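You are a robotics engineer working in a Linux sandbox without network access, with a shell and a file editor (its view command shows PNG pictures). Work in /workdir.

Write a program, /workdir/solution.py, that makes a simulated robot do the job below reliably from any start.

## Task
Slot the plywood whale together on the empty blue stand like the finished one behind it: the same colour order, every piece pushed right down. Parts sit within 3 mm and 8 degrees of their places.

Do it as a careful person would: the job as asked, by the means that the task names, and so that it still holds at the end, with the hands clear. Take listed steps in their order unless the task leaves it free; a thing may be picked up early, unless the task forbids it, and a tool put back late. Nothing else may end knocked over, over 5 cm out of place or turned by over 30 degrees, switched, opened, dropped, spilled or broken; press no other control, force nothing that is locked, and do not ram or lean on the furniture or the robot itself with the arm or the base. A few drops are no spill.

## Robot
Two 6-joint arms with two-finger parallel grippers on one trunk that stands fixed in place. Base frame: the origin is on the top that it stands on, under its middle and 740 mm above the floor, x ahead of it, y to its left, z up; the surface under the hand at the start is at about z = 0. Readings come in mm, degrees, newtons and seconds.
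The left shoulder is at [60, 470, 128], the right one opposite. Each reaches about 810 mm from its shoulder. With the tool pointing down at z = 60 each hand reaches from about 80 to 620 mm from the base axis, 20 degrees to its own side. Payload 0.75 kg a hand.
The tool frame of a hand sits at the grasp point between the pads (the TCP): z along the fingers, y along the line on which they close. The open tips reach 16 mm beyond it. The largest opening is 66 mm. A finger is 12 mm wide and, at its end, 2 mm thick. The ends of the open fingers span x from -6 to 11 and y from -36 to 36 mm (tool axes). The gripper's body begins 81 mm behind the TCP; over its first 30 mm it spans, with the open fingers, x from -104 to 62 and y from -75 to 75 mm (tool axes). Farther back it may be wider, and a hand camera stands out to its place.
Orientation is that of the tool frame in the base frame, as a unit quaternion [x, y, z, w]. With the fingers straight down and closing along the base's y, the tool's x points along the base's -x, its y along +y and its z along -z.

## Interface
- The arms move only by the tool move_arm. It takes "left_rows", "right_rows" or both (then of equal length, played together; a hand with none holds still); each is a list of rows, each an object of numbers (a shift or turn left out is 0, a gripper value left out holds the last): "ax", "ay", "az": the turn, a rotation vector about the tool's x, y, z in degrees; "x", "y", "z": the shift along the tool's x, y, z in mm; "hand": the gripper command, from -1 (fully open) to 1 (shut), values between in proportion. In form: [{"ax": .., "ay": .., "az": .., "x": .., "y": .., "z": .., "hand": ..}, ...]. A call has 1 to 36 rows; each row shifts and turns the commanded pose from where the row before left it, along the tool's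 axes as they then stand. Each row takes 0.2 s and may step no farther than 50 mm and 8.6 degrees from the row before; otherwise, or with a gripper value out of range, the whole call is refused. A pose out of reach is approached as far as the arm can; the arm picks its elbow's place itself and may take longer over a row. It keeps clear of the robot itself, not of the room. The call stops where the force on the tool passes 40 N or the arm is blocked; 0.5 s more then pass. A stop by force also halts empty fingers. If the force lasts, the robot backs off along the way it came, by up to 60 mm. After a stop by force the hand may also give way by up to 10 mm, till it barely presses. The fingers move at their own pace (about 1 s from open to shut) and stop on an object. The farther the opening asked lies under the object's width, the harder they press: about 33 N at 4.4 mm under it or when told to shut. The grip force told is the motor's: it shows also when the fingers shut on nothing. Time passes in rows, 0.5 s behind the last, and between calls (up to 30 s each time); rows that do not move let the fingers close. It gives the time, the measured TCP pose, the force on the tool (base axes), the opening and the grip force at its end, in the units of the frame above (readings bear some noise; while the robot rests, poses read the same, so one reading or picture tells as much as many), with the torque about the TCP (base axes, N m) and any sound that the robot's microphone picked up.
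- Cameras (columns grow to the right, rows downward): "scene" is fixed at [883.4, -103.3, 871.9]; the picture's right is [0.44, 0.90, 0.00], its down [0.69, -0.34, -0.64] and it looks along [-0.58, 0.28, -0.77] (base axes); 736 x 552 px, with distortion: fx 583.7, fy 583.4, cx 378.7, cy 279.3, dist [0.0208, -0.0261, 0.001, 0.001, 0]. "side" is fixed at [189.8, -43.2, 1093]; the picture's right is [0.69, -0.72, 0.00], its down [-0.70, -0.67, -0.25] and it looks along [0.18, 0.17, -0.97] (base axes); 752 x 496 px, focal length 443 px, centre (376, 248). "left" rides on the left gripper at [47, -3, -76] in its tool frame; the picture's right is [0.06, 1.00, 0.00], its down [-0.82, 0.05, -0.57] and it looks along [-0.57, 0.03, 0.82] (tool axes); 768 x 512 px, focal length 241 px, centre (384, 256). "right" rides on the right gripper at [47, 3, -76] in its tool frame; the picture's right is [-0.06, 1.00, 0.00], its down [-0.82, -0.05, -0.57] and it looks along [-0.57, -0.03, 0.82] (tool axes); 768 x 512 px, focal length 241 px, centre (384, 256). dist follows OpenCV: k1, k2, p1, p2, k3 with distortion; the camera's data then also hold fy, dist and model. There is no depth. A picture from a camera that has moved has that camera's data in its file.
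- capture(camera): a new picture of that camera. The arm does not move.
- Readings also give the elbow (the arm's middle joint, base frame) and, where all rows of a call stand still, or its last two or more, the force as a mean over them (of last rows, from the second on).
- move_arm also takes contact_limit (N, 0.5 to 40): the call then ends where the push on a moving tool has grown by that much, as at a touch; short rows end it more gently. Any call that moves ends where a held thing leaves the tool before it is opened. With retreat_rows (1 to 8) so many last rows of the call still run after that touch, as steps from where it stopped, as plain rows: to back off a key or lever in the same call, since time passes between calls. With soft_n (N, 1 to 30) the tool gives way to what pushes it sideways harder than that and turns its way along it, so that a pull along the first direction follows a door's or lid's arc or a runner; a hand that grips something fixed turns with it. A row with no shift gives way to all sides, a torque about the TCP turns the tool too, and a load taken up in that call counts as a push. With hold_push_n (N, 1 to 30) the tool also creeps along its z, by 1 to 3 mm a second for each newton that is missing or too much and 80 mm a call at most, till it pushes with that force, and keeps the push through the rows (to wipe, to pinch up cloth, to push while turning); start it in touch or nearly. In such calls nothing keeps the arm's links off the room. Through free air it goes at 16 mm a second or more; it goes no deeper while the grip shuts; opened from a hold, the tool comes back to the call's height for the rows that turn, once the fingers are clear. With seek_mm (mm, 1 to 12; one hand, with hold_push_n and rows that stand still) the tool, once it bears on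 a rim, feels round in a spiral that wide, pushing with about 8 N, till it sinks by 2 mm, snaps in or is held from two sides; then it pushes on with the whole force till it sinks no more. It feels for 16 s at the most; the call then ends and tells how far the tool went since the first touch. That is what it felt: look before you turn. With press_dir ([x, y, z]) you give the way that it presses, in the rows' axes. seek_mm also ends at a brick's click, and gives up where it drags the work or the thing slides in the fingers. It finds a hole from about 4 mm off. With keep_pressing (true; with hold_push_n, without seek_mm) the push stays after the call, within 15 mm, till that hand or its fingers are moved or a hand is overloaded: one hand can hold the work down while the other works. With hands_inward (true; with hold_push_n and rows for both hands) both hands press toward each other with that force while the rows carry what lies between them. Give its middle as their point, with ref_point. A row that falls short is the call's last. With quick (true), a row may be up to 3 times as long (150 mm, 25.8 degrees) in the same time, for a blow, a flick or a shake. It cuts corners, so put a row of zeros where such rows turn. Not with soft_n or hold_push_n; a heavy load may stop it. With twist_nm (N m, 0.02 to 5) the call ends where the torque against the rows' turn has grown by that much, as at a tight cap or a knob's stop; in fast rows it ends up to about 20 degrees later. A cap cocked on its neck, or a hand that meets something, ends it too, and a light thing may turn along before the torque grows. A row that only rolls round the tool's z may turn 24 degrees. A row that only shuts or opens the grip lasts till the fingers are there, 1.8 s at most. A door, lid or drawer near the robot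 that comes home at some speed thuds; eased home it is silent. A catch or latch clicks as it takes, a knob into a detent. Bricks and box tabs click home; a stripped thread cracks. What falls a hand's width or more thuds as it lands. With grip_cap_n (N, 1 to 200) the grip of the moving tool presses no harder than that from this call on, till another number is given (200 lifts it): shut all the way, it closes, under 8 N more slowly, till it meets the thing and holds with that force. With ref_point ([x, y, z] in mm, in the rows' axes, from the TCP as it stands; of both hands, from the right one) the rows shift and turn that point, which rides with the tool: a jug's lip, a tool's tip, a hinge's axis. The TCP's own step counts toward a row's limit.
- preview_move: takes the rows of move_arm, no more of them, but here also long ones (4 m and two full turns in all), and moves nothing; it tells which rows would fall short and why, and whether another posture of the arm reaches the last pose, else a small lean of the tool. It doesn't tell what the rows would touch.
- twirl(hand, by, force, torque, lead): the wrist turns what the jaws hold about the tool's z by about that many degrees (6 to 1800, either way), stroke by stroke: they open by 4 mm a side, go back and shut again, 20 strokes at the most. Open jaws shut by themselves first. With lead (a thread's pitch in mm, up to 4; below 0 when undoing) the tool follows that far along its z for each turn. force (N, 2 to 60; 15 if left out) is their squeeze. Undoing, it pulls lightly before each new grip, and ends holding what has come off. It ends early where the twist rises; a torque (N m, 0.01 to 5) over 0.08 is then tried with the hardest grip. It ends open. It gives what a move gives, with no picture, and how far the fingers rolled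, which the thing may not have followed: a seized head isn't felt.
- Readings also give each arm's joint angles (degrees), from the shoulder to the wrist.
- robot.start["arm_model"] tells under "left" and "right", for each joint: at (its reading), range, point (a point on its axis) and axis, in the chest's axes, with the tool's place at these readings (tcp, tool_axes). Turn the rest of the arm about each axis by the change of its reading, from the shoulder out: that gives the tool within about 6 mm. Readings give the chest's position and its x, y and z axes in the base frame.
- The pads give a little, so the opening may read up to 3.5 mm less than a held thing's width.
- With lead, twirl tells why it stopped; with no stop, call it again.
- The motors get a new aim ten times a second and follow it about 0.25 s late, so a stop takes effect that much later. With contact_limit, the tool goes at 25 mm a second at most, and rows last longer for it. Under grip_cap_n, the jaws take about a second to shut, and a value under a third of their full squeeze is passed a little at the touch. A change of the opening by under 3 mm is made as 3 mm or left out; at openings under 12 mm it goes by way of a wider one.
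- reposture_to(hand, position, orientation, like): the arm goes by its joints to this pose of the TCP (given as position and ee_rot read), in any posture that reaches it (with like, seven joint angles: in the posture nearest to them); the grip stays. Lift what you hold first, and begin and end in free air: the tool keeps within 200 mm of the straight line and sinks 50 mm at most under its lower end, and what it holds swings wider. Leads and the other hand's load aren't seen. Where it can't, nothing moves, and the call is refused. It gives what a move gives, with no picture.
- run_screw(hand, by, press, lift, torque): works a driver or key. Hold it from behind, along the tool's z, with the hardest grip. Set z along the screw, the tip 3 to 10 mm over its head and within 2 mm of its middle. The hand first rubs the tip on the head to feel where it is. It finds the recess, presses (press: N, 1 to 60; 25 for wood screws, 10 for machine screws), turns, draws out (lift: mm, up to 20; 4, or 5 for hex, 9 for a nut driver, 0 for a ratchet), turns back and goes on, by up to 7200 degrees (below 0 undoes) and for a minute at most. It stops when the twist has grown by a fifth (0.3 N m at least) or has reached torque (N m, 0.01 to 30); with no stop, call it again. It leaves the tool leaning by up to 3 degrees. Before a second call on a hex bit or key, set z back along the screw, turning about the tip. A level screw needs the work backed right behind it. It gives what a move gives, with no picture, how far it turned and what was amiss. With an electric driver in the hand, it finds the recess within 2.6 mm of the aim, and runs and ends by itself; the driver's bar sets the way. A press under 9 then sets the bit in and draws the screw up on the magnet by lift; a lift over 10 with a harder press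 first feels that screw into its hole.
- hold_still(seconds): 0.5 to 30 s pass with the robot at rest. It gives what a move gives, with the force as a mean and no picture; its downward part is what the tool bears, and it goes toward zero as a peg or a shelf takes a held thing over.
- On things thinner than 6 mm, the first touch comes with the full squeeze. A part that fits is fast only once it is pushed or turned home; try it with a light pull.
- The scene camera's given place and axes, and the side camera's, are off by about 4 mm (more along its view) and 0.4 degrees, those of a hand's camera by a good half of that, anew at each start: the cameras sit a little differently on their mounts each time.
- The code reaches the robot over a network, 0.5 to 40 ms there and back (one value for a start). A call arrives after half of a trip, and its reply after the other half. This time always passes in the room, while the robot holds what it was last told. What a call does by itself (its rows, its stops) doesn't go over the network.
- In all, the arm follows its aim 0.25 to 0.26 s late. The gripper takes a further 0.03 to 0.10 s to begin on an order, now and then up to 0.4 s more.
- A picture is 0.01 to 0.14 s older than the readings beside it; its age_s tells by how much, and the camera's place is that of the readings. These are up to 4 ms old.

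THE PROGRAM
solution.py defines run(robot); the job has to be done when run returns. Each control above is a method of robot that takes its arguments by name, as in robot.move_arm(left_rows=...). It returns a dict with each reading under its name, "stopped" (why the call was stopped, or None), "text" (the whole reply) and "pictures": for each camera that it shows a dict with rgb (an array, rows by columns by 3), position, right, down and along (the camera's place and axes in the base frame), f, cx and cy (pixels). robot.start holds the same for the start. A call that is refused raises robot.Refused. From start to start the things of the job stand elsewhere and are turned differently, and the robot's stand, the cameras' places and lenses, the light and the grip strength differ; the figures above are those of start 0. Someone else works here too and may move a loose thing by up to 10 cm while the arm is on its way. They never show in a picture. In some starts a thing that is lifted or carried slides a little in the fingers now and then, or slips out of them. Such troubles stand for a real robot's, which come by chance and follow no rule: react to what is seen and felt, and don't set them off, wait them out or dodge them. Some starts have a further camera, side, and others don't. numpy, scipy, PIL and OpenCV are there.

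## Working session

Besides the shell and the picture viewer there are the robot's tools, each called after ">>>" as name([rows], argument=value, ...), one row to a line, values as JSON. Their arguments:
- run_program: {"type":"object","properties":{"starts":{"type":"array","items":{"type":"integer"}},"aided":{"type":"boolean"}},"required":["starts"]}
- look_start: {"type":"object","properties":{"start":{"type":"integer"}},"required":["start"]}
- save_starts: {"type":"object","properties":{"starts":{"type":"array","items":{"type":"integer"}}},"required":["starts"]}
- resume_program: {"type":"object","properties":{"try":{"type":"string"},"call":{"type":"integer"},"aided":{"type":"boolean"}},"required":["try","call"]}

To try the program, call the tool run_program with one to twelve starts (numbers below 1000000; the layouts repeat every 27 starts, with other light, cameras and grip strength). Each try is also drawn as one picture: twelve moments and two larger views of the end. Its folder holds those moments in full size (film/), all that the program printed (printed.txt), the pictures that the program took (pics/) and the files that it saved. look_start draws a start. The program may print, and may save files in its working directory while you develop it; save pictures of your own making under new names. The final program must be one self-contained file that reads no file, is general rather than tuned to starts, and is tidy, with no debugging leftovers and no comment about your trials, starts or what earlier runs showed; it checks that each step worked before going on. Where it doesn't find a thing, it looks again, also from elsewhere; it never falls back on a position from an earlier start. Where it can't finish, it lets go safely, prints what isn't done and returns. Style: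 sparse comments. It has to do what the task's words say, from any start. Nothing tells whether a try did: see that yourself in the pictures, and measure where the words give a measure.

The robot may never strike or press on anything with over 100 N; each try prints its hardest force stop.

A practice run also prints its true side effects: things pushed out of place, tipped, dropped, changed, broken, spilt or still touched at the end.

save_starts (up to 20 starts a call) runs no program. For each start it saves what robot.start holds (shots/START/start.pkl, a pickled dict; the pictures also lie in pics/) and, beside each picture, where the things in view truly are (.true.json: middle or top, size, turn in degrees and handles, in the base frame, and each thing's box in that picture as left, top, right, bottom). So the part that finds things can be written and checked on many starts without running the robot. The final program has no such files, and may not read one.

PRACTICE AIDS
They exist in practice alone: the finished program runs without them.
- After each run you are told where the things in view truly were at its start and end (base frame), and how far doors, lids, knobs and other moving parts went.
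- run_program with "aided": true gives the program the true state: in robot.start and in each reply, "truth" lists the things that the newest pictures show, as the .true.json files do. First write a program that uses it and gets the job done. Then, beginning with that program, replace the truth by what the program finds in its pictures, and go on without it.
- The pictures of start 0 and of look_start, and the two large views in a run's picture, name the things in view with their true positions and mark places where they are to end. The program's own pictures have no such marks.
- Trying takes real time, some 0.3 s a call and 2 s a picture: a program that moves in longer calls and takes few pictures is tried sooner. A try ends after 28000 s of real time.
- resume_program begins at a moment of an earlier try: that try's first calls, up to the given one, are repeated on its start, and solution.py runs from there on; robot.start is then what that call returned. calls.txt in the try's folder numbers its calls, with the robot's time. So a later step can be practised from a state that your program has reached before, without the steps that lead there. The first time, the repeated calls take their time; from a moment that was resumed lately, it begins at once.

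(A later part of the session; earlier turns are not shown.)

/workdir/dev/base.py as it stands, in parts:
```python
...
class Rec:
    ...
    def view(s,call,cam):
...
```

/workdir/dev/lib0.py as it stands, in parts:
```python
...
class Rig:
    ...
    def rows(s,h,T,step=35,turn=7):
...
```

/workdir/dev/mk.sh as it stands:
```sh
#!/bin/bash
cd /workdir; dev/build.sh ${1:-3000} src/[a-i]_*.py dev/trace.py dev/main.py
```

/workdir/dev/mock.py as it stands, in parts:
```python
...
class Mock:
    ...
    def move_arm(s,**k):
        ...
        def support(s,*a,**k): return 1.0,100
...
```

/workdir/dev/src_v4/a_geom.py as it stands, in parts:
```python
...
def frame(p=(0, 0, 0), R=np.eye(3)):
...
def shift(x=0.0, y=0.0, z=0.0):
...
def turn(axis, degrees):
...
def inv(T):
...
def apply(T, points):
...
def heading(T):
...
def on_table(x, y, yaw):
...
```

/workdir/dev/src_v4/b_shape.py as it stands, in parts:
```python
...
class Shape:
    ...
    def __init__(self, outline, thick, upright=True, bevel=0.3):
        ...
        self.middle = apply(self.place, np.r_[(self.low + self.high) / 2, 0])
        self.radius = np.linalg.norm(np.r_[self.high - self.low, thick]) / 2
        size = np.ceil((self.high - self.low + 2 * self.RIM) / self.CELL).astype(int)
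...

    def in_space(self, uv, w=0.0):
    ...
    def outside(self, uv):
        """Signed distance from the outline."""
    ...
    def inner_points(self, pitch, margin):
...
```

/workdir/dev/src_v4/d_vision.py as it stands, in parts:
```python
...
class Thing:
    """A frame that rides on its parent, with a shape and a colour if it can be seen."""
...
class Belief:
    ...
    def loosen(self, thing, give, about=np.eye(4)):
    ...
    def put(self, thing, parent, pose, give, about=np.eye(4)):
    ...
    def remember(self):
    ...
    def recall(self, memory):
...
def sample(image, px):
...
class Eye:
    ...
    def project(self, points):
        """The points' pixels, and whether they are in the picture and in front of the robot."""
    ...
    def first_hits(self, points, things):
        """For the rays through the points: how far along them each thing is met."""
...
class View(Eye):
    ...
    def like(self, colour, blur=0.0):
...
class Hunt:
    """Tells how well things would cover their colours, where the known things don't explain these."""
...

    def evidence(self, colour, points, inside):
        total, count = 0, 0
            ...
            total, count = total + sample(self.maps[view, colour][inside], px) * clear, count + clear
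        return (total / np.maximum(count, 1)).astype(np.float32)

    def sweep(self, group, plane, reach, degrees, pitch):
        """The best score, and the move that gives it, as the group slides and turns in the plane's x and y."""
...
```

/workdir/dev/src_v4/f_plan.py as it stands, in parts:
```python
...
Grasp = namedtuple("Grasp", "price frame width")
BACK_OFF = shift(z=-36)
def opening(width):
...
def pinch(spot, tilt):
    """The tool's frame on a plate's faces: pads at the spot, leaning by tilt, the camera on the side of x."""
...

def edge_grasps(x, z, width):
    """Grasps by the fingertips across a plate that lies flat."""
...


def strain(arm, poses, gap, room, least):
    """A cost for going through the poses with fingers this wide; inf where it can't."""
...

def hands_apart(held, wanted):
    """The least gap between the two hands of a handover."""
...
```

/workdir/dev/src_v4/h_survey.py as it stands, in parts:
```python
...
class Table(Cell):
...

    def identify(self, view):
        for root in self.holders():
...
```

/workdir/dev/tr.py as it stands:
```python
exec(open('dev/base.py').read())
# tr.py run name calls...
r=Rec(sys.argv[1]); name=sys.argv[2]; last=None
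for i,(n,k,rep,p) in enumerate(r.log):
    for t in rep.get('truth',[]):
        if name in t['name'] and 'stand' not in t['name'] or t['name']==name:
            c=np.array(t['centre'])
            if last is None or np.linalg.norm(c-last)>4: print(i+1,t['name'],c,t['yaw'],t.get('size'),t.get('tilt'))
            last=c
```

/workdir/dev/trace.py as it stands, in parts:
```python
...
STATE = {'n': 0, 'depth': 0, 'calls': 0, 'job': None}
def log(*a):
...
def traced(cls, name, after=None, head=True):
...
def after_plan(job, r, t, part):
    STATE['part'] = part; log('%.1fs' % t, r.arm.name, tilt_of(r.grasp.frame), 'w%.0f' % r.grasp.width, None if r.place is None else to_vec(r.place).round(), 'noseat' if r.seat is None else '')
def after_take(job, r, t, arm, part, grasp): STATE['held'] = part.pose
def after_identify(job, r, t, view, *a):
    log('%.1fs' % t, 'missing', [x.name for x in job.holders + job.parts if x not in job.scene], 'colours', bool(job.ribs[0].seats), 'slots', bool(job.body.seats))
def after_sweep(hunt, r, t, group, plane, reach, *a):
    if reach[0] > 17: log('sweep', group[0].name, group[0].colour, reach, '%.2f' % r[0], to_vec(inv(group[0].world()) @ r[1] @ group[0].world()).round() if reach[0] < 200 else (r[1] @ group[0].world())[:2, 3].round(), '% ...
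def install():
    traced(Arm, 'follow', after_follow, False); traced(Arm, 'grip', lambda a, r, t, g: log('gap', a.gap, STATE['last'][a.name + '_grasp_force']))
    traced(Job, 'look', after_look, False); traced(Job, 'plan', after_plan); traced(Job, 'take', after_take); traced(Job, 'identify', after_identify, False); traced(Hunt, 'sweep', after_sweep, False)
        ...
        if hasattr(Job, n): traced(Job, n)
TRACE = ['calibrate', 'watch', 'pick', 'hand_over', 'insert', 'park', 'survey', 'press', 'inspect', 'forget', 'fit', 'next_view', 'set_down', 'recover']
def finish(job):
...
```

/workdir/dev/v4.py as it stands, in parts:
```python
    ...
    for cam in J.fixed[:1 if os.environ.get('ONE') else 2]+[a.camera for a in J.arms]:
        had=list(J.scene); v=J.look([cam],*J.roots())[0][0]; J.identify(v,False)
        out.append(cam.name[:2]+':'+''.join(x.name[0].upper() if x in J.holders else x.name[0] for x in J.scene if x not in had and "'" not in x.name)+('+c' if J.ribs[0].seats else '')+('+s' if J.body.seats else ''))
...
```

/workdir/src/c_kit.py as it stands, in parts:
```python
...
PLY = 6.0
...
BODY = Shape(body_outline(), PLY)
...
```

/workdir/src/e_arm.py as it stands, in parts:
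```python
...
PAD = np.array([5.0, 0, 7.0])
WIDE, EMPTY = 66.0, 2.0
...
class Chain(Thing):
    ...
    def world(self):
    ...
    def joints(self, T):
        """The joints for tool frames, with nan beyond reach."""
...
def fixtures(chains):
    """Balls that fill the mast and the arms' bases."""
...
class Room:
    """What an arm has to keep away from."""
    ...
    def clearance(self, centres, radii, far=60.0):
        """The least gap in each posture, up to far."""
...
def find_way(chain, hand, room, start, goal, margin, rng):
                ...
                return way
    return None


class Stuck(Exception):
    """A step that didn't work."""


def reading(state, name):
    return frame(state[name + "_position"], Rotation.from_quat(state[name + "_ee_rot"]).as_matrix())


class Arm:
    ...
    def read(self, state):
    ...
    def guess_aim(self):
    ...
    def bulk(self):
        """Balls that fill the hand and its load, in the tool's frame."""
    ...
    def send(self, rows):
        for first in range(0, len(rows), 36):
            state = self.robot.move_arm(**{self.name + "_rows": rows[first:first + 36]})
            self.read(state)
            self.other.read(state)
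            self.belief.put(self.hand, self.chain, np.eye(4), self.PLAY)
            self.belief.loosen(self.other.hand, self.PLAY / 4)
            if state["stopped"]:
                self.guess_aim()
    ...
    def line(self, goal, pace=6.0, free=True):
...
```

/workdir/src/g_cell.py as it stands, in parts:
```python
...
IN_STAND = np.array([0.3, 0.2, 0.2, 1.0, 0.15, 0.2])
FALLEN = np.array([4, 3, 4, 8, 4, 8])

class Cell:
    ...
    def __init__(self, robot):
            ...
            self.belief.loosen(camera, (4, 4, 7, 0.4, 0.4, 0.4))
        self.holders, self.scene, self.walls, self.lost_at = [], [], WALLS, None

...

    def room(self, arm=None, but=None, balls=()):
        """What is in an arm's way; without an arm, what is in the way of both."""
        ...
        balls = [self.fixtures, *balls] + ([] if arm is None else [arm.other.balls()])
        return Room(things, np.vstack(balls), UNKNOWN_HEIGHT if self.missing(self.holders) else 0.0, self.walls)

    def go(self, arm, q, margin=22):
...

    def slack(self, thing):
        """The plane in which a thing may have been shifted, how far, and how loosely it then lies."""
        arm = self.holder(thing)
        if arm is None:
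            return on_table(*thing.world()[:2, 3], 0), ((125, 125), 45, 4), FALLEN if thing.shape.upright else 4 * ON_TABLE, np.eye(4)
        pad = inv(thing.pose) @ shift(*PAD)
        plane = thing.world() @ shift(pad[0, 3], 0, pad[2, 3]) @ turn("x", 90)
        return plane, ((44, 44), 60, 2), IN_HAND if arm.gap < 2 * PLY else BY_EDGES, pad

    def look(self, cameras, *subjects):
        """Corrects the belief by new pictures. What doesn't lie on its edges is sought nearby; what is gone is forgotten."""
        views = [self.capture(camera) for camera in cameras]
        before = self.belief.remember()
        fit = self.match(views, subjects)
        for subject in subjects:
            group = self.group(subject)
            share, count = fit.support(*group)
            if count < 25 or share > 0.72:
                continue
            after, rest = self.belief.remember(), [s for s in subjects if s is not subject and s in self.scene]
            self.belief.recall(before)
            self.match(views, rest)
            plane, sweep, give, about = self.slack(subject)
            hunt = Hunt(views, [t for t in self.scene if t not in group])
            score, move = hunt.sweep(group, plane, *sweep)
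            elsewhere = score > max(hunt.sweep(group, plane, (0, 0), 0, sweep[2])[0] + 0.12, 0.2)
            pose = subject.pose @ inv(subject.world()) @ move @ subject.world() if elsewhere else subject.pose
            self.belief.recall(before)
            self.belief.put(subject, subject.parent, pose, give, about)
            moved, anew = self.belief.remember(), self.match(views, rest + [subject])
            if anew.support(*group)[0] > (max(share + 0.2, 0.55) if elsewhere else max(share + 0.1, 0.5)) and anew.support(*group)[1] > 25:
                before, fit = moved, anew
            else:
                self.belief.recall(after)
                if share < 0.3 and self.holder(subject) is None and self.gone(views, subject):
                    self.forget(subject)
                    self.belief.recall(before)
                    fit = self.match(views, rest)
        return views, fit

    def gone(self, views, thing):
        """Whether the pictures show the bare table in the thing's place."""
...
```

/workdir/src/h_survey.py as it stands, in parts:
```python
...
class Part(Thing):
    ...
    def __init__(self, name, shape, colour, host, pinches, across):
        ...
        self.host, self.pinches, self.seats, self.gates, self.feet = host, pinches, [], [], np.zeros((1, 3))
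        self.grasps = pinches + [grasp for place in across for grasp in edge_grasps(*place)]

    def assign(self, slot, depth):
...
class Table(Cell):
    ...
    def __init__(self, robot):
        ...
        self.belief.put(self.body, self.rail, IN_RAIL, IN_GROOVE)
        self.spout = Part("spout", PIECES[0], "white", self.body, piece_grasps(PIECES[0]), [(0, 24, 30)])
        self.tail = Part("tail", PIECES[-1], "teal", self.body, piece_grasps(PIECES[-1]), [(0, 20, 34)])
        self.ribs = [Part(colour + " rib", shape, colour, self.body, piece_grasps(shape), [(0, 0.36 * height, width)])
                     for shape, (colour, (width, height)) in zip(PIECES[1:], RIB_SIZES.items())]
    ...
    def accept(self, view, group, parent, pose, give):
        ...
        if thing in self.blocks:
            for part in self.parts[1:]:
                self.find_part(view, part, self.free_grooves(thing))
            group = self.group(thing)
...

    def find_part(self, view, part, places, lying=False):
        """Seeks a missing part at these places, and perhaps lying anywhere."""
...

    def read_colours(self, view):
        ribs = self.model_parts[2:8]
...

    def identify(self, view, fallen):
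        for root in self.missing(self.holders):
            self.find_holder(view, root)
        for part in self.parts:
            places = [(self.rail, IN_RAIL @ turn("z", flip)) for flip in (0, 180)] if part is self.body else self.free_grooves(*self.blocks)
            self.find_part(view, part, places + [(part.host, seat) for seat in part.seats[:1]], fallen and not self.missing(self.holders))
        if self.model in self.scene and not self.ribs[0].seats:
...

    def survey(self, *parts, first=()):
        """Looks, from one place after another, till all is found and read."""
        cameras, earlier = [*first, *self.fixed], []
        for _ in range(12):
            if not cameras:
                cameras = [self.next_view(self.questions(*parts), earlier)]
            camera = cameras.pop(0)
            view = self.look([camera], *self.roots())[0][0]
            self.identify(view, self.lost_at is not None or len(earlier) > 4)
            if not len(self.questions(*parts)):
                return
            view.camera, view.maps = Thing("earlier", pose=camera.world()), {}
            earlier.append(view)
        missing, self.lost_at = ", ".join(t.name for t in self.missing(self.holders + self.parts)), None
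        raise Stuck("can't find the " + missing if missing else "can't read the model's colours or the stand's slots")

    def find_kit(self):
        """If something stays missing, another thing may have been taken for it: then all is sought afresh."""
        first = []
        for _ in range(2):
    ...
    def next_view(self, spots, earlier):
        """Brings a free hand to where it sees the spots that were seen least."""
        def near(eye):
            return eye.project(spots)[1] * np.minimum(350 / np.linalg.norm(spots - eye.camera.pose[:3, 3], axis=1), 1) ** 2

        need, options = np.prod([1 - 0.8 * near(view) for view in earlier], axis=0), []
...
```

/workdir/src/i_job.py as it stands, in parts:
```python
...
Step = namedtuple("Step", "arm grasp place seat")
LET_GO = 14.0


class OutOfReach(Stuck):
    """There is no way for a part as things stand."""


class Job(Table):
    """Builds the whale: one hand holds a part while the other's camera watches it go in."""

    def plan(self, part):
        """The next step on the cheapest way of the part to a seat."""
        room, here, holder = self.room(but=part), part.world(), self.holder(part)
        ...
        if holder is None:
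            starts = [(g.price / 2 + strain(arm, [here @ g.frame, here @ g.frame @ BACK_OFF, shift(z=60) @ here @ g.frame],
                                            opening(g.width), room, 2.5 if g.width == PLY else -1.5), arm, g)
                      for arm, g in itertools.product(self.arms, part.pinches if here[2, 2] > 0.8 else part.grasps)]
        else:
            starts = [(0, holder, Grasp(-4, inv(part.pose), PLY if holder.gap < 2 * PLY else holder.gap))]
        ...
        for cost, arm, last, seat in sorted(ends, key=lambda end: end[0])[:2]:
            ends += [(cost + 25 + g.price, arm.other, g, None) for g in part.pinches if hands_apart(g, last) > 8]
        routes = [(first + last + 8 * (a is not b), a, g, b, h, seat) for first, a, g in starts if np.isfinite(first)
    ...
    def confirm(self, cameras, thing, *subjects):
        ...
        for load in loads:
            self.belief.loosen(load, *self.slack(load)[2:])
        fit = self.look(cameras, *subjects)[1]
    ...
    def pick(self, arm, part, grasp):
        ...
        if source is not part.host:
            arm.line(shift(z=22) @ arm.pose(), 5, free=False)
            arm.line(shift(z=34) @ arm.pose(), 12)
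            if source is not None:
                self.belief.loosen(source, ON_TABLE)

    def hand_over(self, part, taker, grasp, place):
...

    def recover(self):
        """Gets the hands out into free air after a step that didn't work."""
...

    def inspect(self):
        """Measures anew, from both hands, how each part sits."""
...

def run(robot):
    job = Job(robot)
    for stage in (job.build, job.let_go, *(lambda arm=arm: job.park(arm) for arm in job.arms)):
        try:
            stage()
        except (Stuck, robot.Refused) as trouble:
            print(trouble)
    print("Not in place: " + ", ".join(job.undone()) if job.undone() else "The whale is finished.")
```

```bash
cd /workdir; python3 - <<'E'
import cv2,glob,numpy as np
L=[('014_start0','122_l'),('014_start0','150_r'),('014_start0','128_'),('014_start10','349_si'),('014_start13','094_si'),('014_start13','216_'),('014_start3','245_sc'),('014_start3','175_r'),('014_start10','357_')]
ims=[]
for r,p in L:
    f=sorted(glob.glob(f'runs/{r}/ov/{p}*'))
    if not f: print('no',r,p); continue
    im=cv2.resize(cv2.imread(f[0]),(576,400),interpolation=cv2.INTER_AREA); cv2.putText(im,r[4:]+' '+f[0].split('/')[-1],(4,16),0,.55,(0,0,255),2); ims.append(im)
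while len(ims)%3: ims.append(ims[0]*0)
cv2.imwrite('dev/a.png',np.vstack([np.hstack(ims[i:i+3]) for i in range(0,len(ims),3)]))
E
```

```text
no 014_start10 349_si
```

View /workdir/dev/a.png

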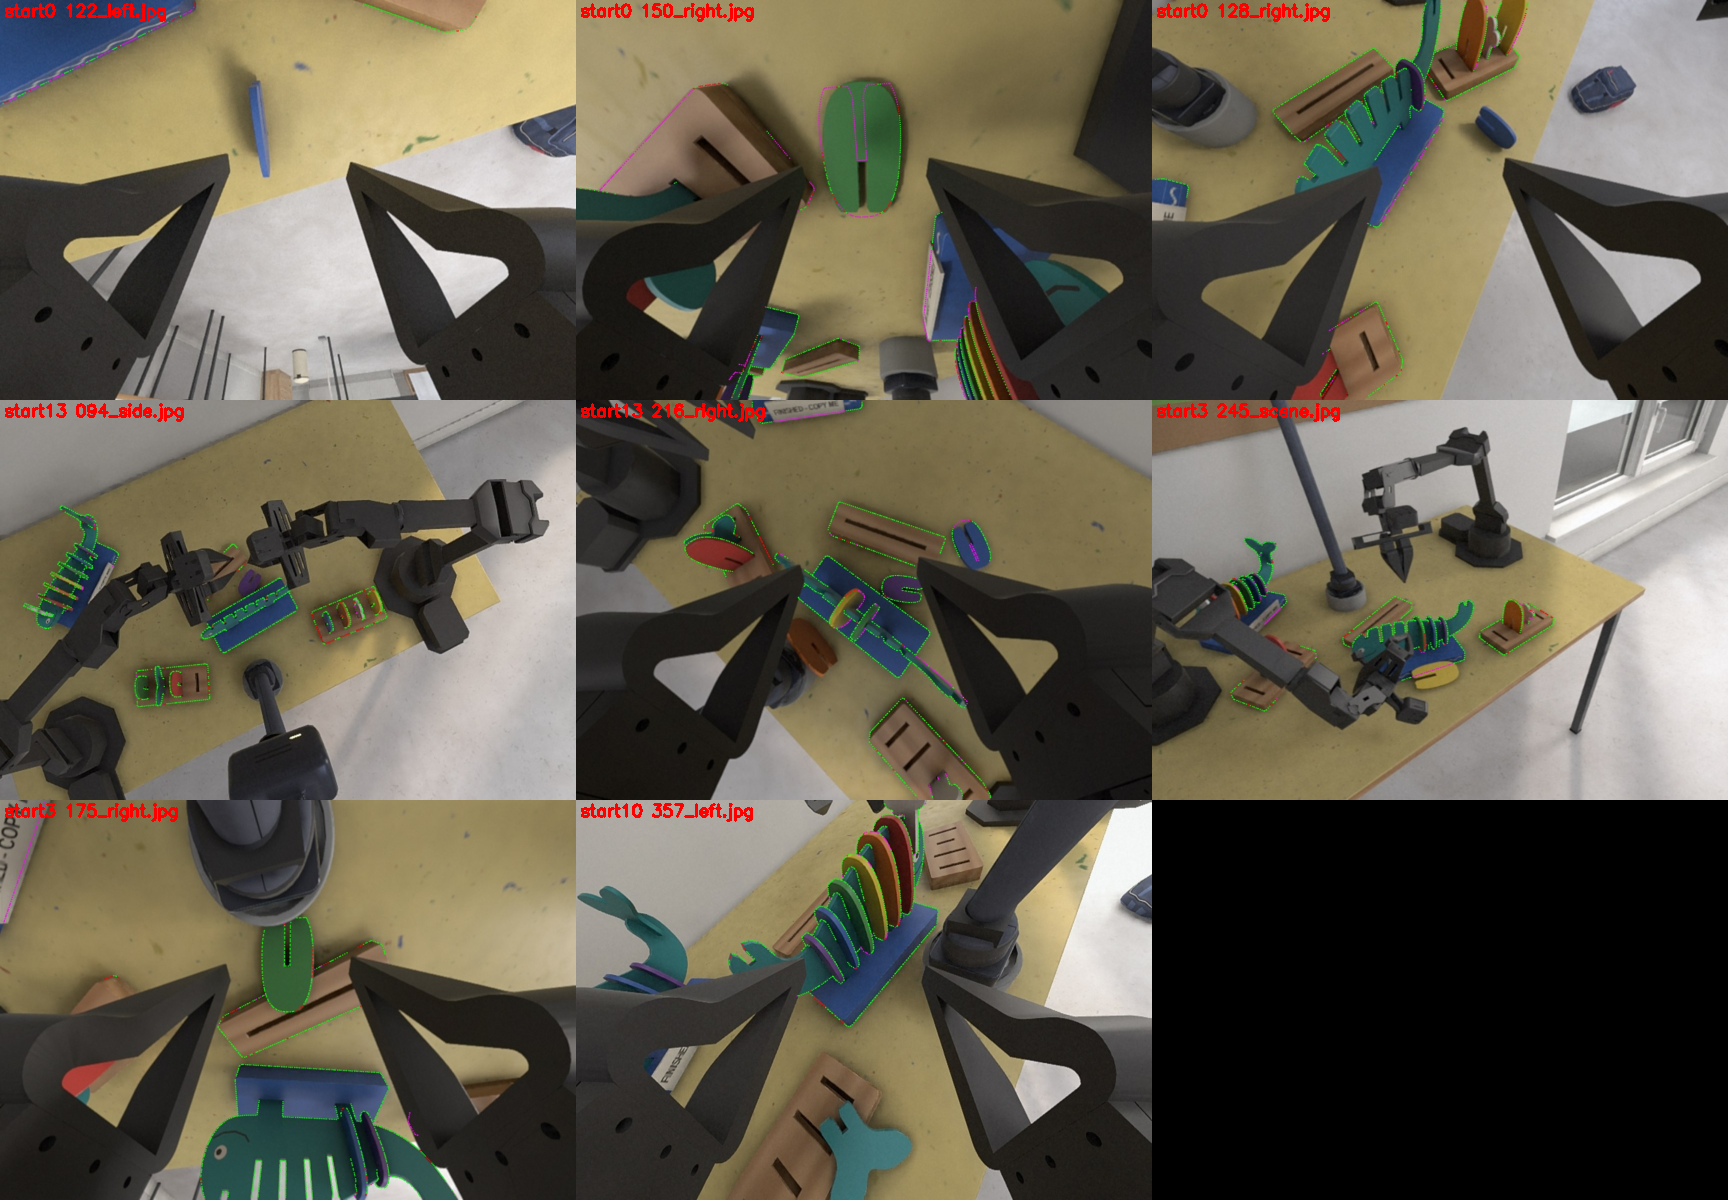

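```bash
cd /workdir; awk '/fit red/{f=1} /fit spout/{f=0} f' runs/013_start39/log.txt | grep -v sweep | cut -c1-170 | head -32; echo; awk '$1>=660 && $1<=682' runs/014_start13/log.txt | grep -v sweep | cut -c1-170 | head -60; python3 dev/tr.py 014_start13 "body" | tail -8
```

```text
284  fit red rib
284   plan red rib
284    0.3s right 50@17,84 w6 None 
284   pick right red rib
286     > r 44 free miss [-0.2 -0.2 -1.4] [ 0.08  0.34  0.03 -0.05  0.21  0.19] gap 65.9 F [-1.  2. -1.] q [108  -1 112 -49  91 119]
288     look ri sc 0.6s chi 4 sta 0.81/917 rai 0.85/117 mod 0.78/485 blo 0.82/558 blo 0.93/134
288          red rib sup 0.84/153 
288    grip 22.0
289     gap 22.4 0.2
290     > r 8 free miss [0.6 0.1 1.8] [-0.09 -0.42  0.07 -0.08 -0.12 -0.18] gap 22.4 F [ 0. -0. -1.] q [108   5 119 -49  81 128]
291     look ri 1.0s chi 4 sta 0.70/341 rai 0.80/93 mod 0.00/0 blo 0.73/422 blo 0.00/0
291          red rib sup 0.54/153 
291    take right red rib
292      > r 5 free miss [-0.7  0.5  1.9] [-0.02 -0.26 -0.3   0.33  0.14 -0.26] gap 22.4 F [-0. -2. -0.] q [106   6 121 -51  78 129]
293      > r 6 free miss [ 0.1 -0.5  0. ] [-0.05  0.02 -0.06  0.16  0.14 -0.11] gap 22.4 F [ 1. -1. -1.] q [103   7 123 -52  76 130]
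293     grip 0.0
294      gap 4.9 30.5
295     > r 6 push miss [0.8 1.  1. ] [-0.03  0.02 -0.06 -0.38  0.   -0.03] gap 4.9 F [ 0.  1. -2.] q [103   4 121 -52  78 126]
296     > r 4 free miss [0.9 1.1 0.6] [-0.11 -0.08  0.   -0.28 -0.29  0.21] gap 4.9 F [ 0.  1. -1.] q [103   0 118 -51  82 121]
296   plan red rib
296    0.2s right 50@17,84 w6 None 
296   insert right red rib
296    park left
297      > l 27 free miss [0.1 0.4 2.1] [-0.19 -0.19 -0.2   0.12 -0.02 -0.32] gap 13.8 F [2. 0. 0.] q [  5 -35 115   0  80   0]
298     > r 18 free miss [ 0.1  0.2 -0.5] [ 0.    0.25 -0.3  -0.09  0.17 -0.18] gap 4.9 F [ 2. 12.  4.] q [ 81  41  37 -54 106  87]
298    watch left red rib
298     grip 66.0
299      gap 65.9 0.0
300      > l 31 free miss [-0.4  1.8 -1.2] [-0.15 -0.09  0.31 -0.2   0.09 -0.1 ] gap 65.9 F [-2.  1. -1.] q [ 27  25  88  61  84 102]
302     look le ri 0.4s chi 19 sta 0.81/882 red 0.96/320
302          red rib off [ 12.46   0.92 113.91   0.38  -8.32  -0.49] sd [0.3 0.2 0.3 0.2 0.4 0.3] sup 0.96/320 in right hand [ 3.9 -0.1  3.4  0.5  8.4  0.3] lean -0.1
303     > r 7 free miss [ 1.7 -1.1  1.2] [-0.22 -0.32  0.28  0.1  -0.24  0.02] gap 4.9 F [-1. -6. -3.] q [ 83  39  47 -61 102  92]

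660     > r 5 push miss [1.1 1.2 9. ] [ 0.03 -0.84 -0.55 -0.36  0.39  0.04] gap 5.0 F [-1. -5. 19.] q [ 89   6 100 -24  69  92]
661     look le 1.0s chi 2 sta 0.75/937 blu 0.55/100
661          blue rib off [-3.96 -1.68 45.32 -0.91  2.61  0.08] sd [1.1 0.7 0.7 0.6 1.3 0.6] sup 0.55/100 in right hand [ -0.9   0.4  -6.    0.9 -27.8  -1.4] lean -2.2
662     > r 3 push miss [3.1 0.8 0.5] [-0.54  0.12 -0.31  0.21 -0.04 -0.32] gap 5.0 F [ 1. -1.  9.] q [ 87   6  99 -21  70  89]
664     look le ri 1.5s chi 5 sta 0.79/1968 blu 0.61/188
664          blue rib off [-0.02 -0.1  43.75  0.14 -3.72 -0.03] sd [1.  0.3 0.3 0.2 1.2 0.5] sup 0.61/188 in right hand [ -1.5   0.4  -5.2   1.  -24.3  -1.7] lean -2.1
665     > r 3 free miss [0.  0.  1.3] [ 0.06 -0.29  0.17 -0.17 -0.23 -0.14] gap 5.0 F [ 0. -7.  7.] q [ 89   6 101 -25  70  93]
666     > r 5 push miss [-0.3  1.   8.7] [ 0.24 -0.68 -0.7  -0.31  0.77  0.09] gap 5.1 F [ -2. -10.  16.] q [ 90   6 101 -26  69  94]
667     look le 1.0s chi 1 sta 0.76/931 blu 0.51/96
667          blue rib off [-1.9  -1.38 44.02 -0.62  2.82 -0.03] sd [1.3 0.7 0.5 0.6 1.5 0.6] sup 0.51/96 in right hand [ -1.4   0.4  -5.5   1.  -26.5  -1.7] lean -2.3
668     > r 3 push miss [ 1.6  0.3 -0.4] [-0.34  0.21 -0.25  0.25  0.1   0.03] gap 5.0 F [-0. -4.  5.] q [ 88   6  99 -22  70  91]
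670     look le ri 1.3s chi 5 sta 0.79/1962 blu 0.65/183
670          blue rib off [-0.13 -0.02 43.73 -0.11 -1.64 -0.42] sd [1.  0.3 0.3 0.2 1.2 0.5] sup 0.65/183 in right hand [ -1.6   0.4  -5.6   0.9 -25.3  -1.8] lean -2.2
671     > r 2 free miss [0.2 0.2 1.4] [-0.05 -0.22  0.01  0.01 -0.11 -0.02] gap 5.0 F [ 0. -4.  8.] q [ 89   6 100 -24  70  92]
672     > r 5 push miss [-0.6  0.9  7.3] [ 0.35 -0.7  -0.36 -0.55  0.4   0.18] gap 5.1 F [-2. -8. 17.] q [ 89   6 101 -25  69  93]
673     look le 0.9s chi 1 sta 0.74/940 blu 0.40/92
673          blue rib off [-0.15 -1.54 40.82 -0.71  0.37  0.22] sd [1.4 0.8 0.6 0.6 1.6 0.7] sup 0.40/92 in right hand [ -1.8   0.4  -4.6   0.9 -25.   -1.8] lean -2.2
673    STUCK the blue rib doesn't go in
673   recover
673    grip 0.0
674     gap 5.0 33.1
675     > r 11 push miss [-2.7 -0.  -8.3] [-0.14  0.78  0.27  1.13 -0.1   0.08] gap 4.8 F [-0.  5.  1.] q [ 89   5  93 -23  78  89]
675   plan blue rib
675    0.3s right 25@17,58 w6 None 
675   insert right blue rib
676     > r 2 free miss [-1.5 -0.8 -5.8] [-0.18  0.3   0.51  0.82 -0.3   0.04] gap 4.8 F [ 0. -2. -0.] q [ 88   5  92 -22  79  88]
676    watch left blue rib
677      > l 14 free miss [ 0.1 -0.3  0.3] [ 0.01  0.06 -0.06  0.12  0.09 -0.24] gap 66.0 F [ 4. -3. -1.] q [ 43  23 114  93  72 -11]
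679     look le ri 3.3s chi 5 sta 0.10/1799 blu 0.42/264
679          blue rib off [ 0.7   0.92 95.83  0.22  2.77 -0.25] sd [0.8 0.3 0.5 0.3 1.2 0.5] sup 0.42/264 in right hand [ -0.6   0.4  -7.    0.6 -28.6  -1.6] lean -2.2
679    forget stand
679    STUCK the stand isn't where it was
679   recover
679    grip 0.0
680     gap 4.8 33.1
681     > l 7 push miss [-0.6 -0.4 -0.5] [ 0.09  0.11 -0.09 -0.09  0.06  0.19] gap 66.0 F [ 2. -2. -3.] q [ 38  21 115  88  76 -10]
682     > r 6 push miss [-2.5 -0.  -5. ] [0.02 0.42 0.23 0.73 0.02 0.19] gap 4.8 F [ 0. -2.  0.] q [ 89   5  87 -21  85  86]
682   survey blue rib
56 whale body [157. -49.  81.] -86.0 [278.0, 6.0, 139.0] 0
675 whale body [158. -42. 124.] -87.0 [278.0, 6.0, 139.0] 1
676 whale body [162. -44. 128.] -87.0 [278.0, 6.0, 139.0] 1
682 whale body [158. -44. 152.] -87.0 [278.0, 6.0, 139.0] 1
709 whale body [158. -45. 166.] -87.0 [278.0, 6.0, 139.0] 4
752 whale body [160. -55. 145.] -86.0 [278.0, 6.0, 139.0] 20
753 whale body [162. -62. 139.] -85.0 [278.0, 6.0, 139.0] 30
755 whale body [ 111. -134.   52.] -85.0 [278.0, 6.0, 139.0] 80
```

```bash
cd /workdir; cp -r src dev/src_v5; python3 - <<'E'
def sub(f,a,b,n=1):
    t=open(f).read(); assert t.count(a)>=1,(f,a); open(f,'w').write(t.replace(a,b) if n==0 else t.replace(a,b,n))
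def cut(f,a,b,new):
    t=open(f).read(); i=t.index(a); k=t.index(b,i) if b else len(t); open(f,'w').write(t[:i]+new+t[k:])
b='src/b_shape.py'; d='src/d_vision.py'; e='src/e_arm.py'; f='src/f_plan.py'; h='src/h_survey.py'; j='src/i_job.py'; g='src/g_cell.py'

sub(b,'''        self.radius = np''','''        self.upside_down = shift(*self.middle) @ turn("y", 180) @ shift(*-self.middle)
        self.radius = np''')

# ---- vision
sub(d,'''    def evidence(self, colour, points, inside):''','''    def evidence(self, colour, points, inside, doubt=0):''')
sub(d,'''np.maximum(count, 1)).astype(np.float32)
''','''np.maximum(count + doubt, 1)).astype(np.float32)

    def patches(self, thing, near):
        """Spots in space, the likeliest first, at which the views agree on a lone patch of the thing's colour."""
        pitch, heights = 8, np.array([4, 14, 26, 42, 62, 88, 118, 148])
        grid = np.stack(np.meshgrid(np.arange(-300, 640, pitch), np.arange(-640, 640, pitch), heights, indexing="ij"), -1)
        own = cv2.GaussianBlur(-self.evidence(thing.colour, grid, 0, 1), (0, 0), 1)
        r = int(thing.shape.radius / pitch) + 2
        ring = cv2.circle(np.zeros((2 * r + 1, 2 * r + 1), np.uint8), (r, r), r, 1)
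        score = (own - 0.6 * cv2.dilate(own, ring) - heights / 1500) / (1 + ((grid[..., :2] - near) ** 2).sum(-1) / 500 ** 2)
        peaks = (score == ndimage.maximum_filter(score, (2 * r + 1, 2 * r + 1, 5))) & (score > 0.15)
        return grid[peaks][np.argsort(-score[peaks])]

    def tumble(self, thing, spot):
        """Poses about the spot, the likeliest first, for a plate that may lie or lean in any way."""
        options, reach = [], 0.45 * thing.shape.radius
        leans = [(tilt, azimuth) for tilt, count in ((0, 1), (20, 6), (42, 10), (66, 14), (90, 16))
                 for azimuth in np.linspace(0, 360, count, endpoint=False)]
        for (tilt, azimuth), lift in itertools.product(leans, (-10, 0, 10)):
            plane = shift(*spot) @ turn("z", azimuth) @ turn("y", tilt) @ shift(z=lift)
            for side in (90, -90)[:1 + (thing.shape is BODY)]:
                ghost = Thing("ghost", None, plane @ turn("x", side) @ shift(*-thing.shape.middle), thing.shape, thing.colour)
                score, move = self.sweep([ghost], plane, (reach, reach), 180, thing.shape.radius / 12)
                lowest = apply(move @ ghost.pose, thing.shape.in_space(thing.shape.poly))[:, 2].min()
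                options.append((score + min(lowest + 3, 0) / 50, move @ ghost.pose))
        return [pose for _, pose in sorted(options, key=lambda option: -option[0])]
''')

# ---- arm
sub(e,'''            state = self.robot.move_arm(**{self.name + "_rows": rows[first:first + 36]})
''','''            try:
                state = self.robot.move_arm(**{self.name + "_rows": rows[first:first + 36]})
            except self.robot.Refused as refusal:
                self.guess_aim()
                raise Stuck(str(refusal)) from refusal
''')

# ---- grasps
cut(f,'def edge_grasps','def strain','''def rim_grasps(shape):
    """Pinches from all sides, for a plate that isn't upright."""
    grasps, every = [], int(shape.radius / 4.5)
    for point, normal in zip(shape.rim[::every], shape.rim_normal[::every]):
        if shape.outside(point - 11 * normal) < -7 and shape.outside(point + 20 * normal) > 15:
            x, z = point - 11 * normal
            lean = np.degrees(np.arctan2(*normal))
            grasps += [Grasp(8, shift(x, 0, z) @ turn("y", lean + tilt) @ turn("z", flip) @ pinch((0, 0), 0), PLY)
                       for tilt in (-35, 0, 35) for flip in (0, 180)]
    return grasps


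def edge_grasps(x, z, width):
    """Grasps by the fingertips across a plate that lies on one face."""
    return [Grasp(8 + abs(tilt) / 8, shift(x, 0, z) @ turn("x", side + tilt) @ turn("z", roll) @ shift(-5.5, 0, -13.8 - abs(tilt) / 11), width)
            for side in (90, -90) for roll in (90, -90) for tilt in (0, -15, 15, -32, 32, -48, 48)]


''')

# ---- cell
sub(g,'''FALLEN = np.array([4, 3, 4, 8, 4, 8])''','''FALLEN = np.array([4, 4, 4, 8, 5, 8])
FLAT = np.array([3, 0.3, 3, 0.5, 4, 0.5])''')
sub(g,'''    def room(self, arm=None, but=None, balls=()):''','''    def room(self, arm=None, but=None, balls=(), floor=None):''')
sub(g,'''        return Room(things, np.vstack(balls), UNKNOWN_HEIGHT if self.missing(self.holders) else 0.0, self.walls)
''','''        if floor is None:
            floor = UNKNOWN_HEIGHT if self.missing(self.holders) else 0.0
        return Room(things, np.vstack(balls), floor, self.walls)

    def table_top(self):
        """The outline of the things that stand on the table, within which there is surely table."""
        corners = [apply(t.world(), t.shape.in_space(t.shape.poly)) for t in self.roots()] + [self.fixtures[self.fixtures[:, 2] < 10, :3]]
        return cv2.convexHull(np.vstack(corners)[:, :2].astype(np.float32))
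''')
cut(g,'    def slack(','    def gone(','''    def slack(self, thing):
        """How loosely a thing lies once it is found anew, and about which frame."""
        arm = self.holder(thing)
        if arm is not None:
            return IN_HAND if arm.gap < 2 * PLY else BY_EDGES, inv(thing.pose) @ shift(*PAD)
        return (FALLEN, shift(*thing.shape.middle)) if thing.shape.upright else (4 * ON_TABLE, np.eye(4))

    def shifted(self, views, thing):
        """The pose nearby, on the table or between the fingers, at which the thing covers its colours better, if any."""
        group, middle = self.group(thing), apply(thing.world(), thing.shape.middle)
        if self.holder(thing) is None:
            plane, reach, degrees, pitch = shift(*middle[:2]), (125, 125), 45, 4
        else:
            plane, reach, degrees, pitch = frame(middle, thing.world()[:3, :3]) @ turn("x", 90), (50, 50), 75, 2
        hunt = Hunt(views, [t for t in self.scene if t not in group])
        score, move = hunt.sweep(group, plane, reach, degrees, pitch)
        better = score > max(hunt.sweep(group, plane, (0, 0), 0, pitch)[0] + 0.12, 0.2)
        return [thing.pose @ inv(thing.world()) @ move @ thing.world()] if better else []

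    def try_poses(self, views, thing, poses, others=()):
        """Fits from each pose, a plate also upside down. Gives the best support, the belief before and after, and the fit."""
        before, results = self.belief.remember(), []
        for pose in poses + [pose @ thing.shape.upside_down for pose in poses if thing.shape.upright]:
            self.belief.put(thing, thing.parent, pose, np.zeros(6))
            self.belief.loosen(thing, *self.slack(thing))
            start, fit = self.belief.remember(), self.match(views, [*others, thing])
            share, count = fit.support(*self.group(thing))
            results.append((share * (count > 25), start, self.belief.remember(), fit))
            self.belief.recall(before)
        return max(results, key=lambda result: result[0])

    def look(self, cameras, *subjects):
        """Corrects the belief by new pictures. What doesn't lie on its edges is sought nearby; what is gone is forgotten."""
        views = [self.capture(camera) for camera in cameras]
        before = self.belief.remember()
        fit = self.match(views, subjects)
        for subject in subjects:
            share, count = fit.support(*self.group(subject))
            if count < 25 or share > 0.72:
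                continue
            after, others = self.belief.remember(), [s for s in subjects if s is not subject and s in self.scene]
            self.belief.recall(before)
            self.match(views, others)
            elsewhere = self.shifted(views, subject)
            self.belief.recall(before)
            anew, *outcome = self.try_poses(views, subject, elsewhere + [subject.pose], others)
            if anew > max(share + 0.12, 0.55):
                before, after, fit = outcome
            self.belief.recall(after)
            if max(share, anew) < 0.55 and self.holder(subject) is None and self.gone(views, subject):
                self.forget(subject)
                self.belief.recall(before)
                fit = self.match(views, others)
        return views, fit

''')
sub(g,'''self.holders, self.scene, self.walls, self.lost_at = [], [], WALLS, None''','''self.holders, self.scene, self.walls, self.lost_at = [], [], WALLS, None''')

# ---- survey
sub(h,'''        self.grasps = pinches + [grasp for place in across for grasp in edge_grasps(*place)]
''','''        self.rims, self.edges = rim_grasps(shape), [grasp for place in across for grasp in edge_grasps(*place)]
''')
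sub(h,'''[(0, 24, 30)])''','''[(0, 12, 30), (0, 28, 30)])''')
sub(h,'''[(0, 20, 34)])''','''[(0, 10, 34), (0, 22, 34)])''')
sub(h,'''[(0, 0.36 * height, width)])''','''[(0, z * height, width) for z in (0.36, 0.5)])''')
cut(h,'    def find_part(','    def read_colours','''    def find_part(self, view, part, places):
        hunt, options = Hunt([view], self.scene), []
        for parent, pose in places:
            if parent in self.scene:
                ghost = Thing("ghost", parent, pose, part.shape, part.colour)
                options.append((hunt.sweep([ghost], ghost.world(), (9, 9), 0, 3)[0], parent, pose))
        for score, parent, pose in sorted(options, key=lambda option: -option[0])[:2]:
            if score > 0.15 and self.accept(view, [part], parent, pose, IN_GROOVE * [3, 3, 1, 1, 1, 2]):
                if parent in self.blocks:
                    self.centre(parent)
                return

    def find_fallen(self, views, part):
        """Seeks a part that may lie anywhere. Gives the spots that want another look."""
        def shows(view, spot):
            px, clear = view.project(spot)
            return clear and sample(view.like(part.colour, 3), px) > 0.3

        spots = Hunt(views, self.scene).patches(part, (200, 0) if self.lost_at is None else self.lost_at)[:2]
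        for spot in spots:
            witnesses = [view for view in views if shows(view, spot)][-4:]
            if views[-1] not in witnesses or len(witnesses) < 2 + (len(views) < 6):
                continue
            poses = Hunt(witnesses, self.scene).tumble(part, spot)
            part.parent, self.scene = None, self.scene + [part]
            share, _, fitted, _ = self.try_poses(witnesses, part, poses[:4])
            if share > 0.6:
                self.belief.recall(fitted)
                self.let_lie(part)
                return []
            self.scene = self.scene[:-1]
        return list(spots[:1])

    def let_lie(self, part):
        """A part that is nearly flat on the table is quite flat on it."""
        middle, about = apply(part.pose, part.shape.middle), shift(*part.shape.middle)
        if apply(part.pose, part.shape.in_space(part.shape.poly))[:, 2].max() < 2 * PLY:
            flat = turn("z", heading(part.pose)) @ turn("x", 90 * np.sign(part.pose[2, 1]))
            self.belief.put(part, None, shift(*middle[:2], PLY / 2) @ flat @ inv(about), FLAT, about)
        else:
            self.belief.loosen(part, FALLEN / 3, about)

''')
sub(h,'''            for part in self.parts[1:]:
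                self.find_part''','''            for part in self.missing(self.parts[1:]):
                self.find_part''')
sub(h,'def identify(self, view, fallen):','def identify(self, view):')
sub(h,'''        for part in self.parts:
            places =''','''        for part in self.missing(self.parts):
            places =''')
sub(h,', fallen and not self.missing(self.holders))',')')
cut(h,'    def survey(','    def find_kit','''    def survey(self, *parts, first=()):
        """Looks, from one place after another, till all is found and read."""
        cameras, views, clues = [*first, *self.fixed], [], []
        for _ in range(12):
            if not cameras:
                cameras = [self.next_view(np.array(clues) if clues and len(views) % 4 else self.questions(*parts), views)]
            camera = cameras.pop(0)
            views += self.look([camera], *self.roots())[0]
            self.identify(views[-1])
            views[-1].camera = Thing("earlier", pose=camera.world())
            if not self.missing(self.holders) and (self.lost_at is not None or len(views) > 5):
                clues = [spot for part in self.missing(parts) for spot in self.find_fallen(views, part)]
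            views[-1].maps = {}
            if not len(self.questions(*parts)):
                return
        missing, self.lost_at = ", ".join(t.name for t in self.missing([*self.holders, *parts])), None
        raise NotNow("can't find the " + missing if missing else "can't read the model's colours or the stand's slots")

''')
sub(h,'''        def near(eye):
            return eye.project(spots)[1] * np''','''        def near(eye):
            clear = eye.project(spots)[1] & (len(spots) > 2 or eye.first_hits(spots, self.scene).min(0, initial=1) > 0.97)
            return clear * np''')
sub(e,'''    """A step that didn't work."""
''','''    """A step that didn't work."""


class NotNow(Stuck):
    """A step for which there is no way as things stand."""
''')

# ---- job
sub(j,'''

class OutOfReach(Stuck):
    """There is no way for a part as things stand."""
''','')
sub(j,'OutOfReach','NotNow',0)
sub(j,'''            starts = [(g.price / 2 + strain(arm, [here @ g.frame, here @ g.frame @ BACK_OFF, shift(z=60) @ here @ g.frame],
                                            opening(g.width), room, 2.5 if g.width == PLY else -1.5), arm, g)
                      for arm, g in itertools.product(self.arms, part.pinches if here[2, 2] > 0.8 else part.grasps)]
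''','''            grasps = part.pinches + (part.rims + part.edges if part.parent is None else [])
            starts = [(pick_strain(arm, here, g, room), arm, g) for arm, g in itertools.product(self.arms, grasps)]
''')
sub(j,'''for g in part.pinches if hands_apart(g, last) > 8]''','''for g in part.pinches + part.rims if hands_apart(g, last) > 8]''')
sub(j,'''        raise NotNow(f"the {part.name} is out of reach")
''','''        return None
''')
sub(j,'''to a seat."""''','''to a seat, if there is one."""''')
sub(f,'''def hands_apart''','''def pick_strain(arm, pose, grasp, room):
    T = pose @ grasp.frame
    return grasp.price / 2 + strain(arm, [T, T @ BACK_OFF, shift(z=60) @ T], opening(grasp.width), room, 2.5 if grasp.width == PLY else -1)


def hands_apart''')
sub(j,'self.belief.loosen(load, *self.slack(load)[2:])','self.belief.loosen(load, *self.slack(load))')
sub(j,'''            arm.line(shift(z=22) @ arm.pose(), 5, free=False)
            arm.line(shift(z=34) @ arm.pose(), 12)
            if source is not None:
                self.belief.loosen(source, ON_TABLE)
''','''            for holder in self.holders:
                self.belief.loosen(holder, ON_TABLE * (source in (holder, None)))
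            arm.line(shift(z=22) @ arm.pose(), 5, free=False)
            for _ in range(3):
                arm.line(shift(z=34) @ arm.pose(), 12)
                if self.room(arm, floor=0).clearance(*arm.chain.balls(arm.q, arm.bulk())) > 3:
                    break

    def drag(self, part):
        """Slides a fallen part under the fingertips to where it can be grasped."""
        room, here, table = self.room(but=part), part.world(), self.table_top()
        solid = part.shape.in_space(part.shape.inner_points(2, 5), -PLY / 2 * np.sign(here[2, 1]))
        spot, balls = apply(here, solid[np.linalg.norm(solid - part.shape.middle, axis=1).argmin()]), part.shape.balls(here)
        things, ways = self.room(but=part, floor=-50), []
        for angle, length in itertools.product(range(0, 360, 20), (35, 60, 90, 130)):
            way = apply(turn("z", angle), (length, 0, 0))
            gaps = things.clearance(balls[:, :3] + np.linspace(0, way, 10)[:, None], balls[:, 3])
            if gaps.min() > min(gaps[0], 4) - 2 and cv2.pointPolygonTest(table, (spot + way)[:2].tolist(), True) > 10:
                cost = min(pick_strain(arm, shift(*way) @ here, g, room) for arm in self.arms for g in part.edges if g.price == 8)
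                ways.append((min(cost, 30) + length / 40 - gaps[-1] / 10, way))
        for _, way in sorted(ways, key=lambda option: option[0])[:6] if abs(here[2, 1]) > 0.8 else []:
            hands = []
            for arm, azimuth, tilt, roll in itertools.product(self.arms, range(0, 360, 30), (15, 32, 48), range(0, 360, 90)):
                T = shift(*spot) @ turn("z", azimuth) @ turn("y", 180 - tilt) @ turn("z", roll) @ shift(-5.5, 0, -16)
                poses = [shift(*way * share) @ T @ move for share in (0, 0.5, 1) for move in (np.eye(4), BACK_OFF)]
                hands.append((strain(arm, poses, 0, room, 2) + tilt / 10, arm, T))
            cost, arm, T = min(hands, key=lambda option: option[0])
            if np.isfinite(cost):
                arm.open_to(0)
                self.go(arm, arm.chain.joints(T @ BACK_OFF))
                arm.line(T @ shift(z=-10))
                arm.line(shift(z=-3) @ T, 4, free=False)
                arm.line(shift(*way - [0, 0, 3]) @ T, 5, free=False)
                part.pose = shift(*way) @ here
                arm.line(arm.pose() @ BACK_OFF)
                return self.forget(part)
        raise NotNow(f"the {part.name} is out of reach")
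''')
cut(j,'    def recover(','    def inspect(','''    def check_load(self, arm):
        part, arm.load = arm.load, None
        if part.parent is arm.hand:
            arm.grip(0)
            if arm.gap > EMPTY:
                arm.load = part
            else:
                self.forget(part)
                part.parent = None

    def withdraw(self, arm):
        """Gets a hand out into free air. A part that sticks in the whale is left there."""
        part, start = arm.load, arm.pose()
        if part is not None and part.meshed():
            if not part.caught():
                arm.line(shift(z=11) @ start, 3, free=False)
                if arm.pose()[2, 3] > start[2, 3] + 6:
                    return arm.line(shift(z=part.entry + 20 - part.offset()[2]) @ arm.pose(), free=False)
                arm.line(start, 3, free=False)
            self.leave_in_slot(arm)
        elif self.room(arm, floor=0).clearance(*arm.chain.balls(arm.q, arm.bulk())) < (12 if self.lost_at is None else 60):
            if part is None:
                arm.open_to(max(arm.gap, LET_GO))
            arm.line(start @ BACK_OFF if part is None else shift(z=30) @ start, free=False)

    def recover(self):
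        for step, loaded in ((self.check_load, True), (self.withdraw, False), (self.withdraw, True)):
            for arm in self.arms:
                if (arm.load is not None) == loaded:
                    attempt(step, arm)

    def set_down(self, arm):
        """Lays the arm's load on a free spot of the table."""
        part, table = arm.load, self.table_top()
        room, things = self.room(arm, floor=0), self.room(arm, floor=-100)
        for lean, x, y, yaw in self.rng.uniform((-70, 0, -450, -180), (70, 450, 450, 180), (4000, 4)):
            T = on_table(x, y, yaw) @ turn("x", lean) @ turn("y", 4 * yaw) @ shift(*-part.shape.middle)
            T[2, 3] = PLY - apply(T[:, :4] - shift(z=T[2, 3]) + np.eye(4), part.shape.in_space(part.shape.poly))[:, 2].min()
            T, balls = T @ inv(part.pose), part.shape.balls(T)
            if (cv2.pointPolygonTest(table, (x, y), True) > 30 and things.clearance(balls[:, :3], balls[:, 3]) > 40
                    and np.isfinite(strain(arm, [T, T @ BACK_OFF, shift(z=150) @ T], opening(arm.gap), room, 4))):
                self.go(arm, arm.chain.joints(shift(z=150) @ T))
                arm.line(T, 8, free=False)
                self.forget(part)
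                arm.load = part.parent = None
                arm.grip(opening(arm.gap))
                return arm.line(arm.pose() @ BACK_OFF)
        raise Stuck(f"no place to put the {part.name} down")

    def advance(self, part):
        """Takes the next step with the part, from wherever it is."""
        if len(self.questions(part)):
            return self.survey(part)
        step, holder = self.plan(part), self.holder(part)
        if step is None and part.parent is None:
            self.drag(part)
        elif step is None:
            raise (NotNow if holder is None else Stuck)(f"the {part.name} is out of reach")
        elif holder is None:
            self.pick(step.arm, part, step.grasp)
        elif holder is step.arm:
            self.insert(holder, part, step.seat)
        else:
            self.hand_over(part, step.arm, step.grasp, step.place)

    def fit(self, part):
        """Takes one step after another, whatever became of the last, till the part is seated."""
        for _ in range(20):
            if part in self.scene and part.seated():
                return
            trouble = attempt(self.advance, part)
            if trouble is not None:
                self.recover()
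            if isinstance(trouble, NotNow):
                break
        for arm in self.arms:
            if arm.load is not None:
                self.set_down(arm)

''')
sub(j,'''T[2, 3] = PLY - apply(T[:, :4] - shift(z=T[2, 3]) + np.eye(4), part.shape.in_space(part.shape.poly))[:, 2].min()''','''T[2, 3] += PLY - apply(T, part.shape.in_space(part.shape.poly))[:, 2].min()''')
sub(j,'''LET_GO = 14.0
''','''LET_GO = 14.0


def attempt(step, *arguments):
    """Runs a step; tells and gives what kept it from working."""
    try:
        step(*arguments)
    except Stuck as trouble:
        print(trouble)
        return trouble
    return None
''')
cut(j,'def run(robot)',None,'''def run(robot):
    job = Job(robot)
    if attempt(job.build) is not None:
        job.recover()
    for arm in job.arms:
        if arm.load is not None:
            attempt(job.set_down, arm)
        attempt(job.park, arm)
    print("Not in place: " + ", ".join(job.undone()) if job.undone() else "The whale is finished.")
''')
t='dev/trace.py'
sub(t,"    STATE['part'] = part; log(","    STATE['part'] = part\n    if r is None: return log('%.1fs' % t, 'no plan')\n    log(")
sub(t,"'set_down', 'recover']","'set_down', 'recover', 'drag']")
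sub(t,"    if reach[0] > 17:","    if reach[0] > 17 and group[0].name != 'ghost':")
sub(t,"def install():\n","""def after_fallen(job, r, t, views, part):
    log('fallen', part.name, '%.1fs' % t, np.round(r), (apply(part.pose, part.shape.middle).round(), part.pose[:3, 1].round(2), part.pose[:3, 2].round(2)) if part in job.scene else '')
def after_try(job, r, t, views, thing, poses, *a): log('try', thing.name, len(poses), '%.2f' % r[0], '%.1fs' % t)
def install():
    traced(Job, 'find_fallen', after_fallen, False); traced(Job, 'try_poses', after_try, False)
""")
sub('dev/v4.py','J.identify(v,False)','J.identify(v)'); sub('dev/v5.py','J.identify(v,False)','J.identify(v)')
E
dev/mk.sh 4000; timeout 300 python3 dev/mock.py 0 --blind | tail -5; timeout 300 python3 dev/mock.py 9 --blind | tail -5
```

```text
1969 solution.py
1535:    """Builds the whale: one hand holds a part while the other's camera watches it go in."""
The whale is finished.
real 19 cpu 21 calls 235
calls 235 rows 2627 pics 137 time 18.569808959960938
The whale is finished.
real 19 cpu 22 calls 247
calls 247 rows 2808 pics 139 time 19.271259307861328
```

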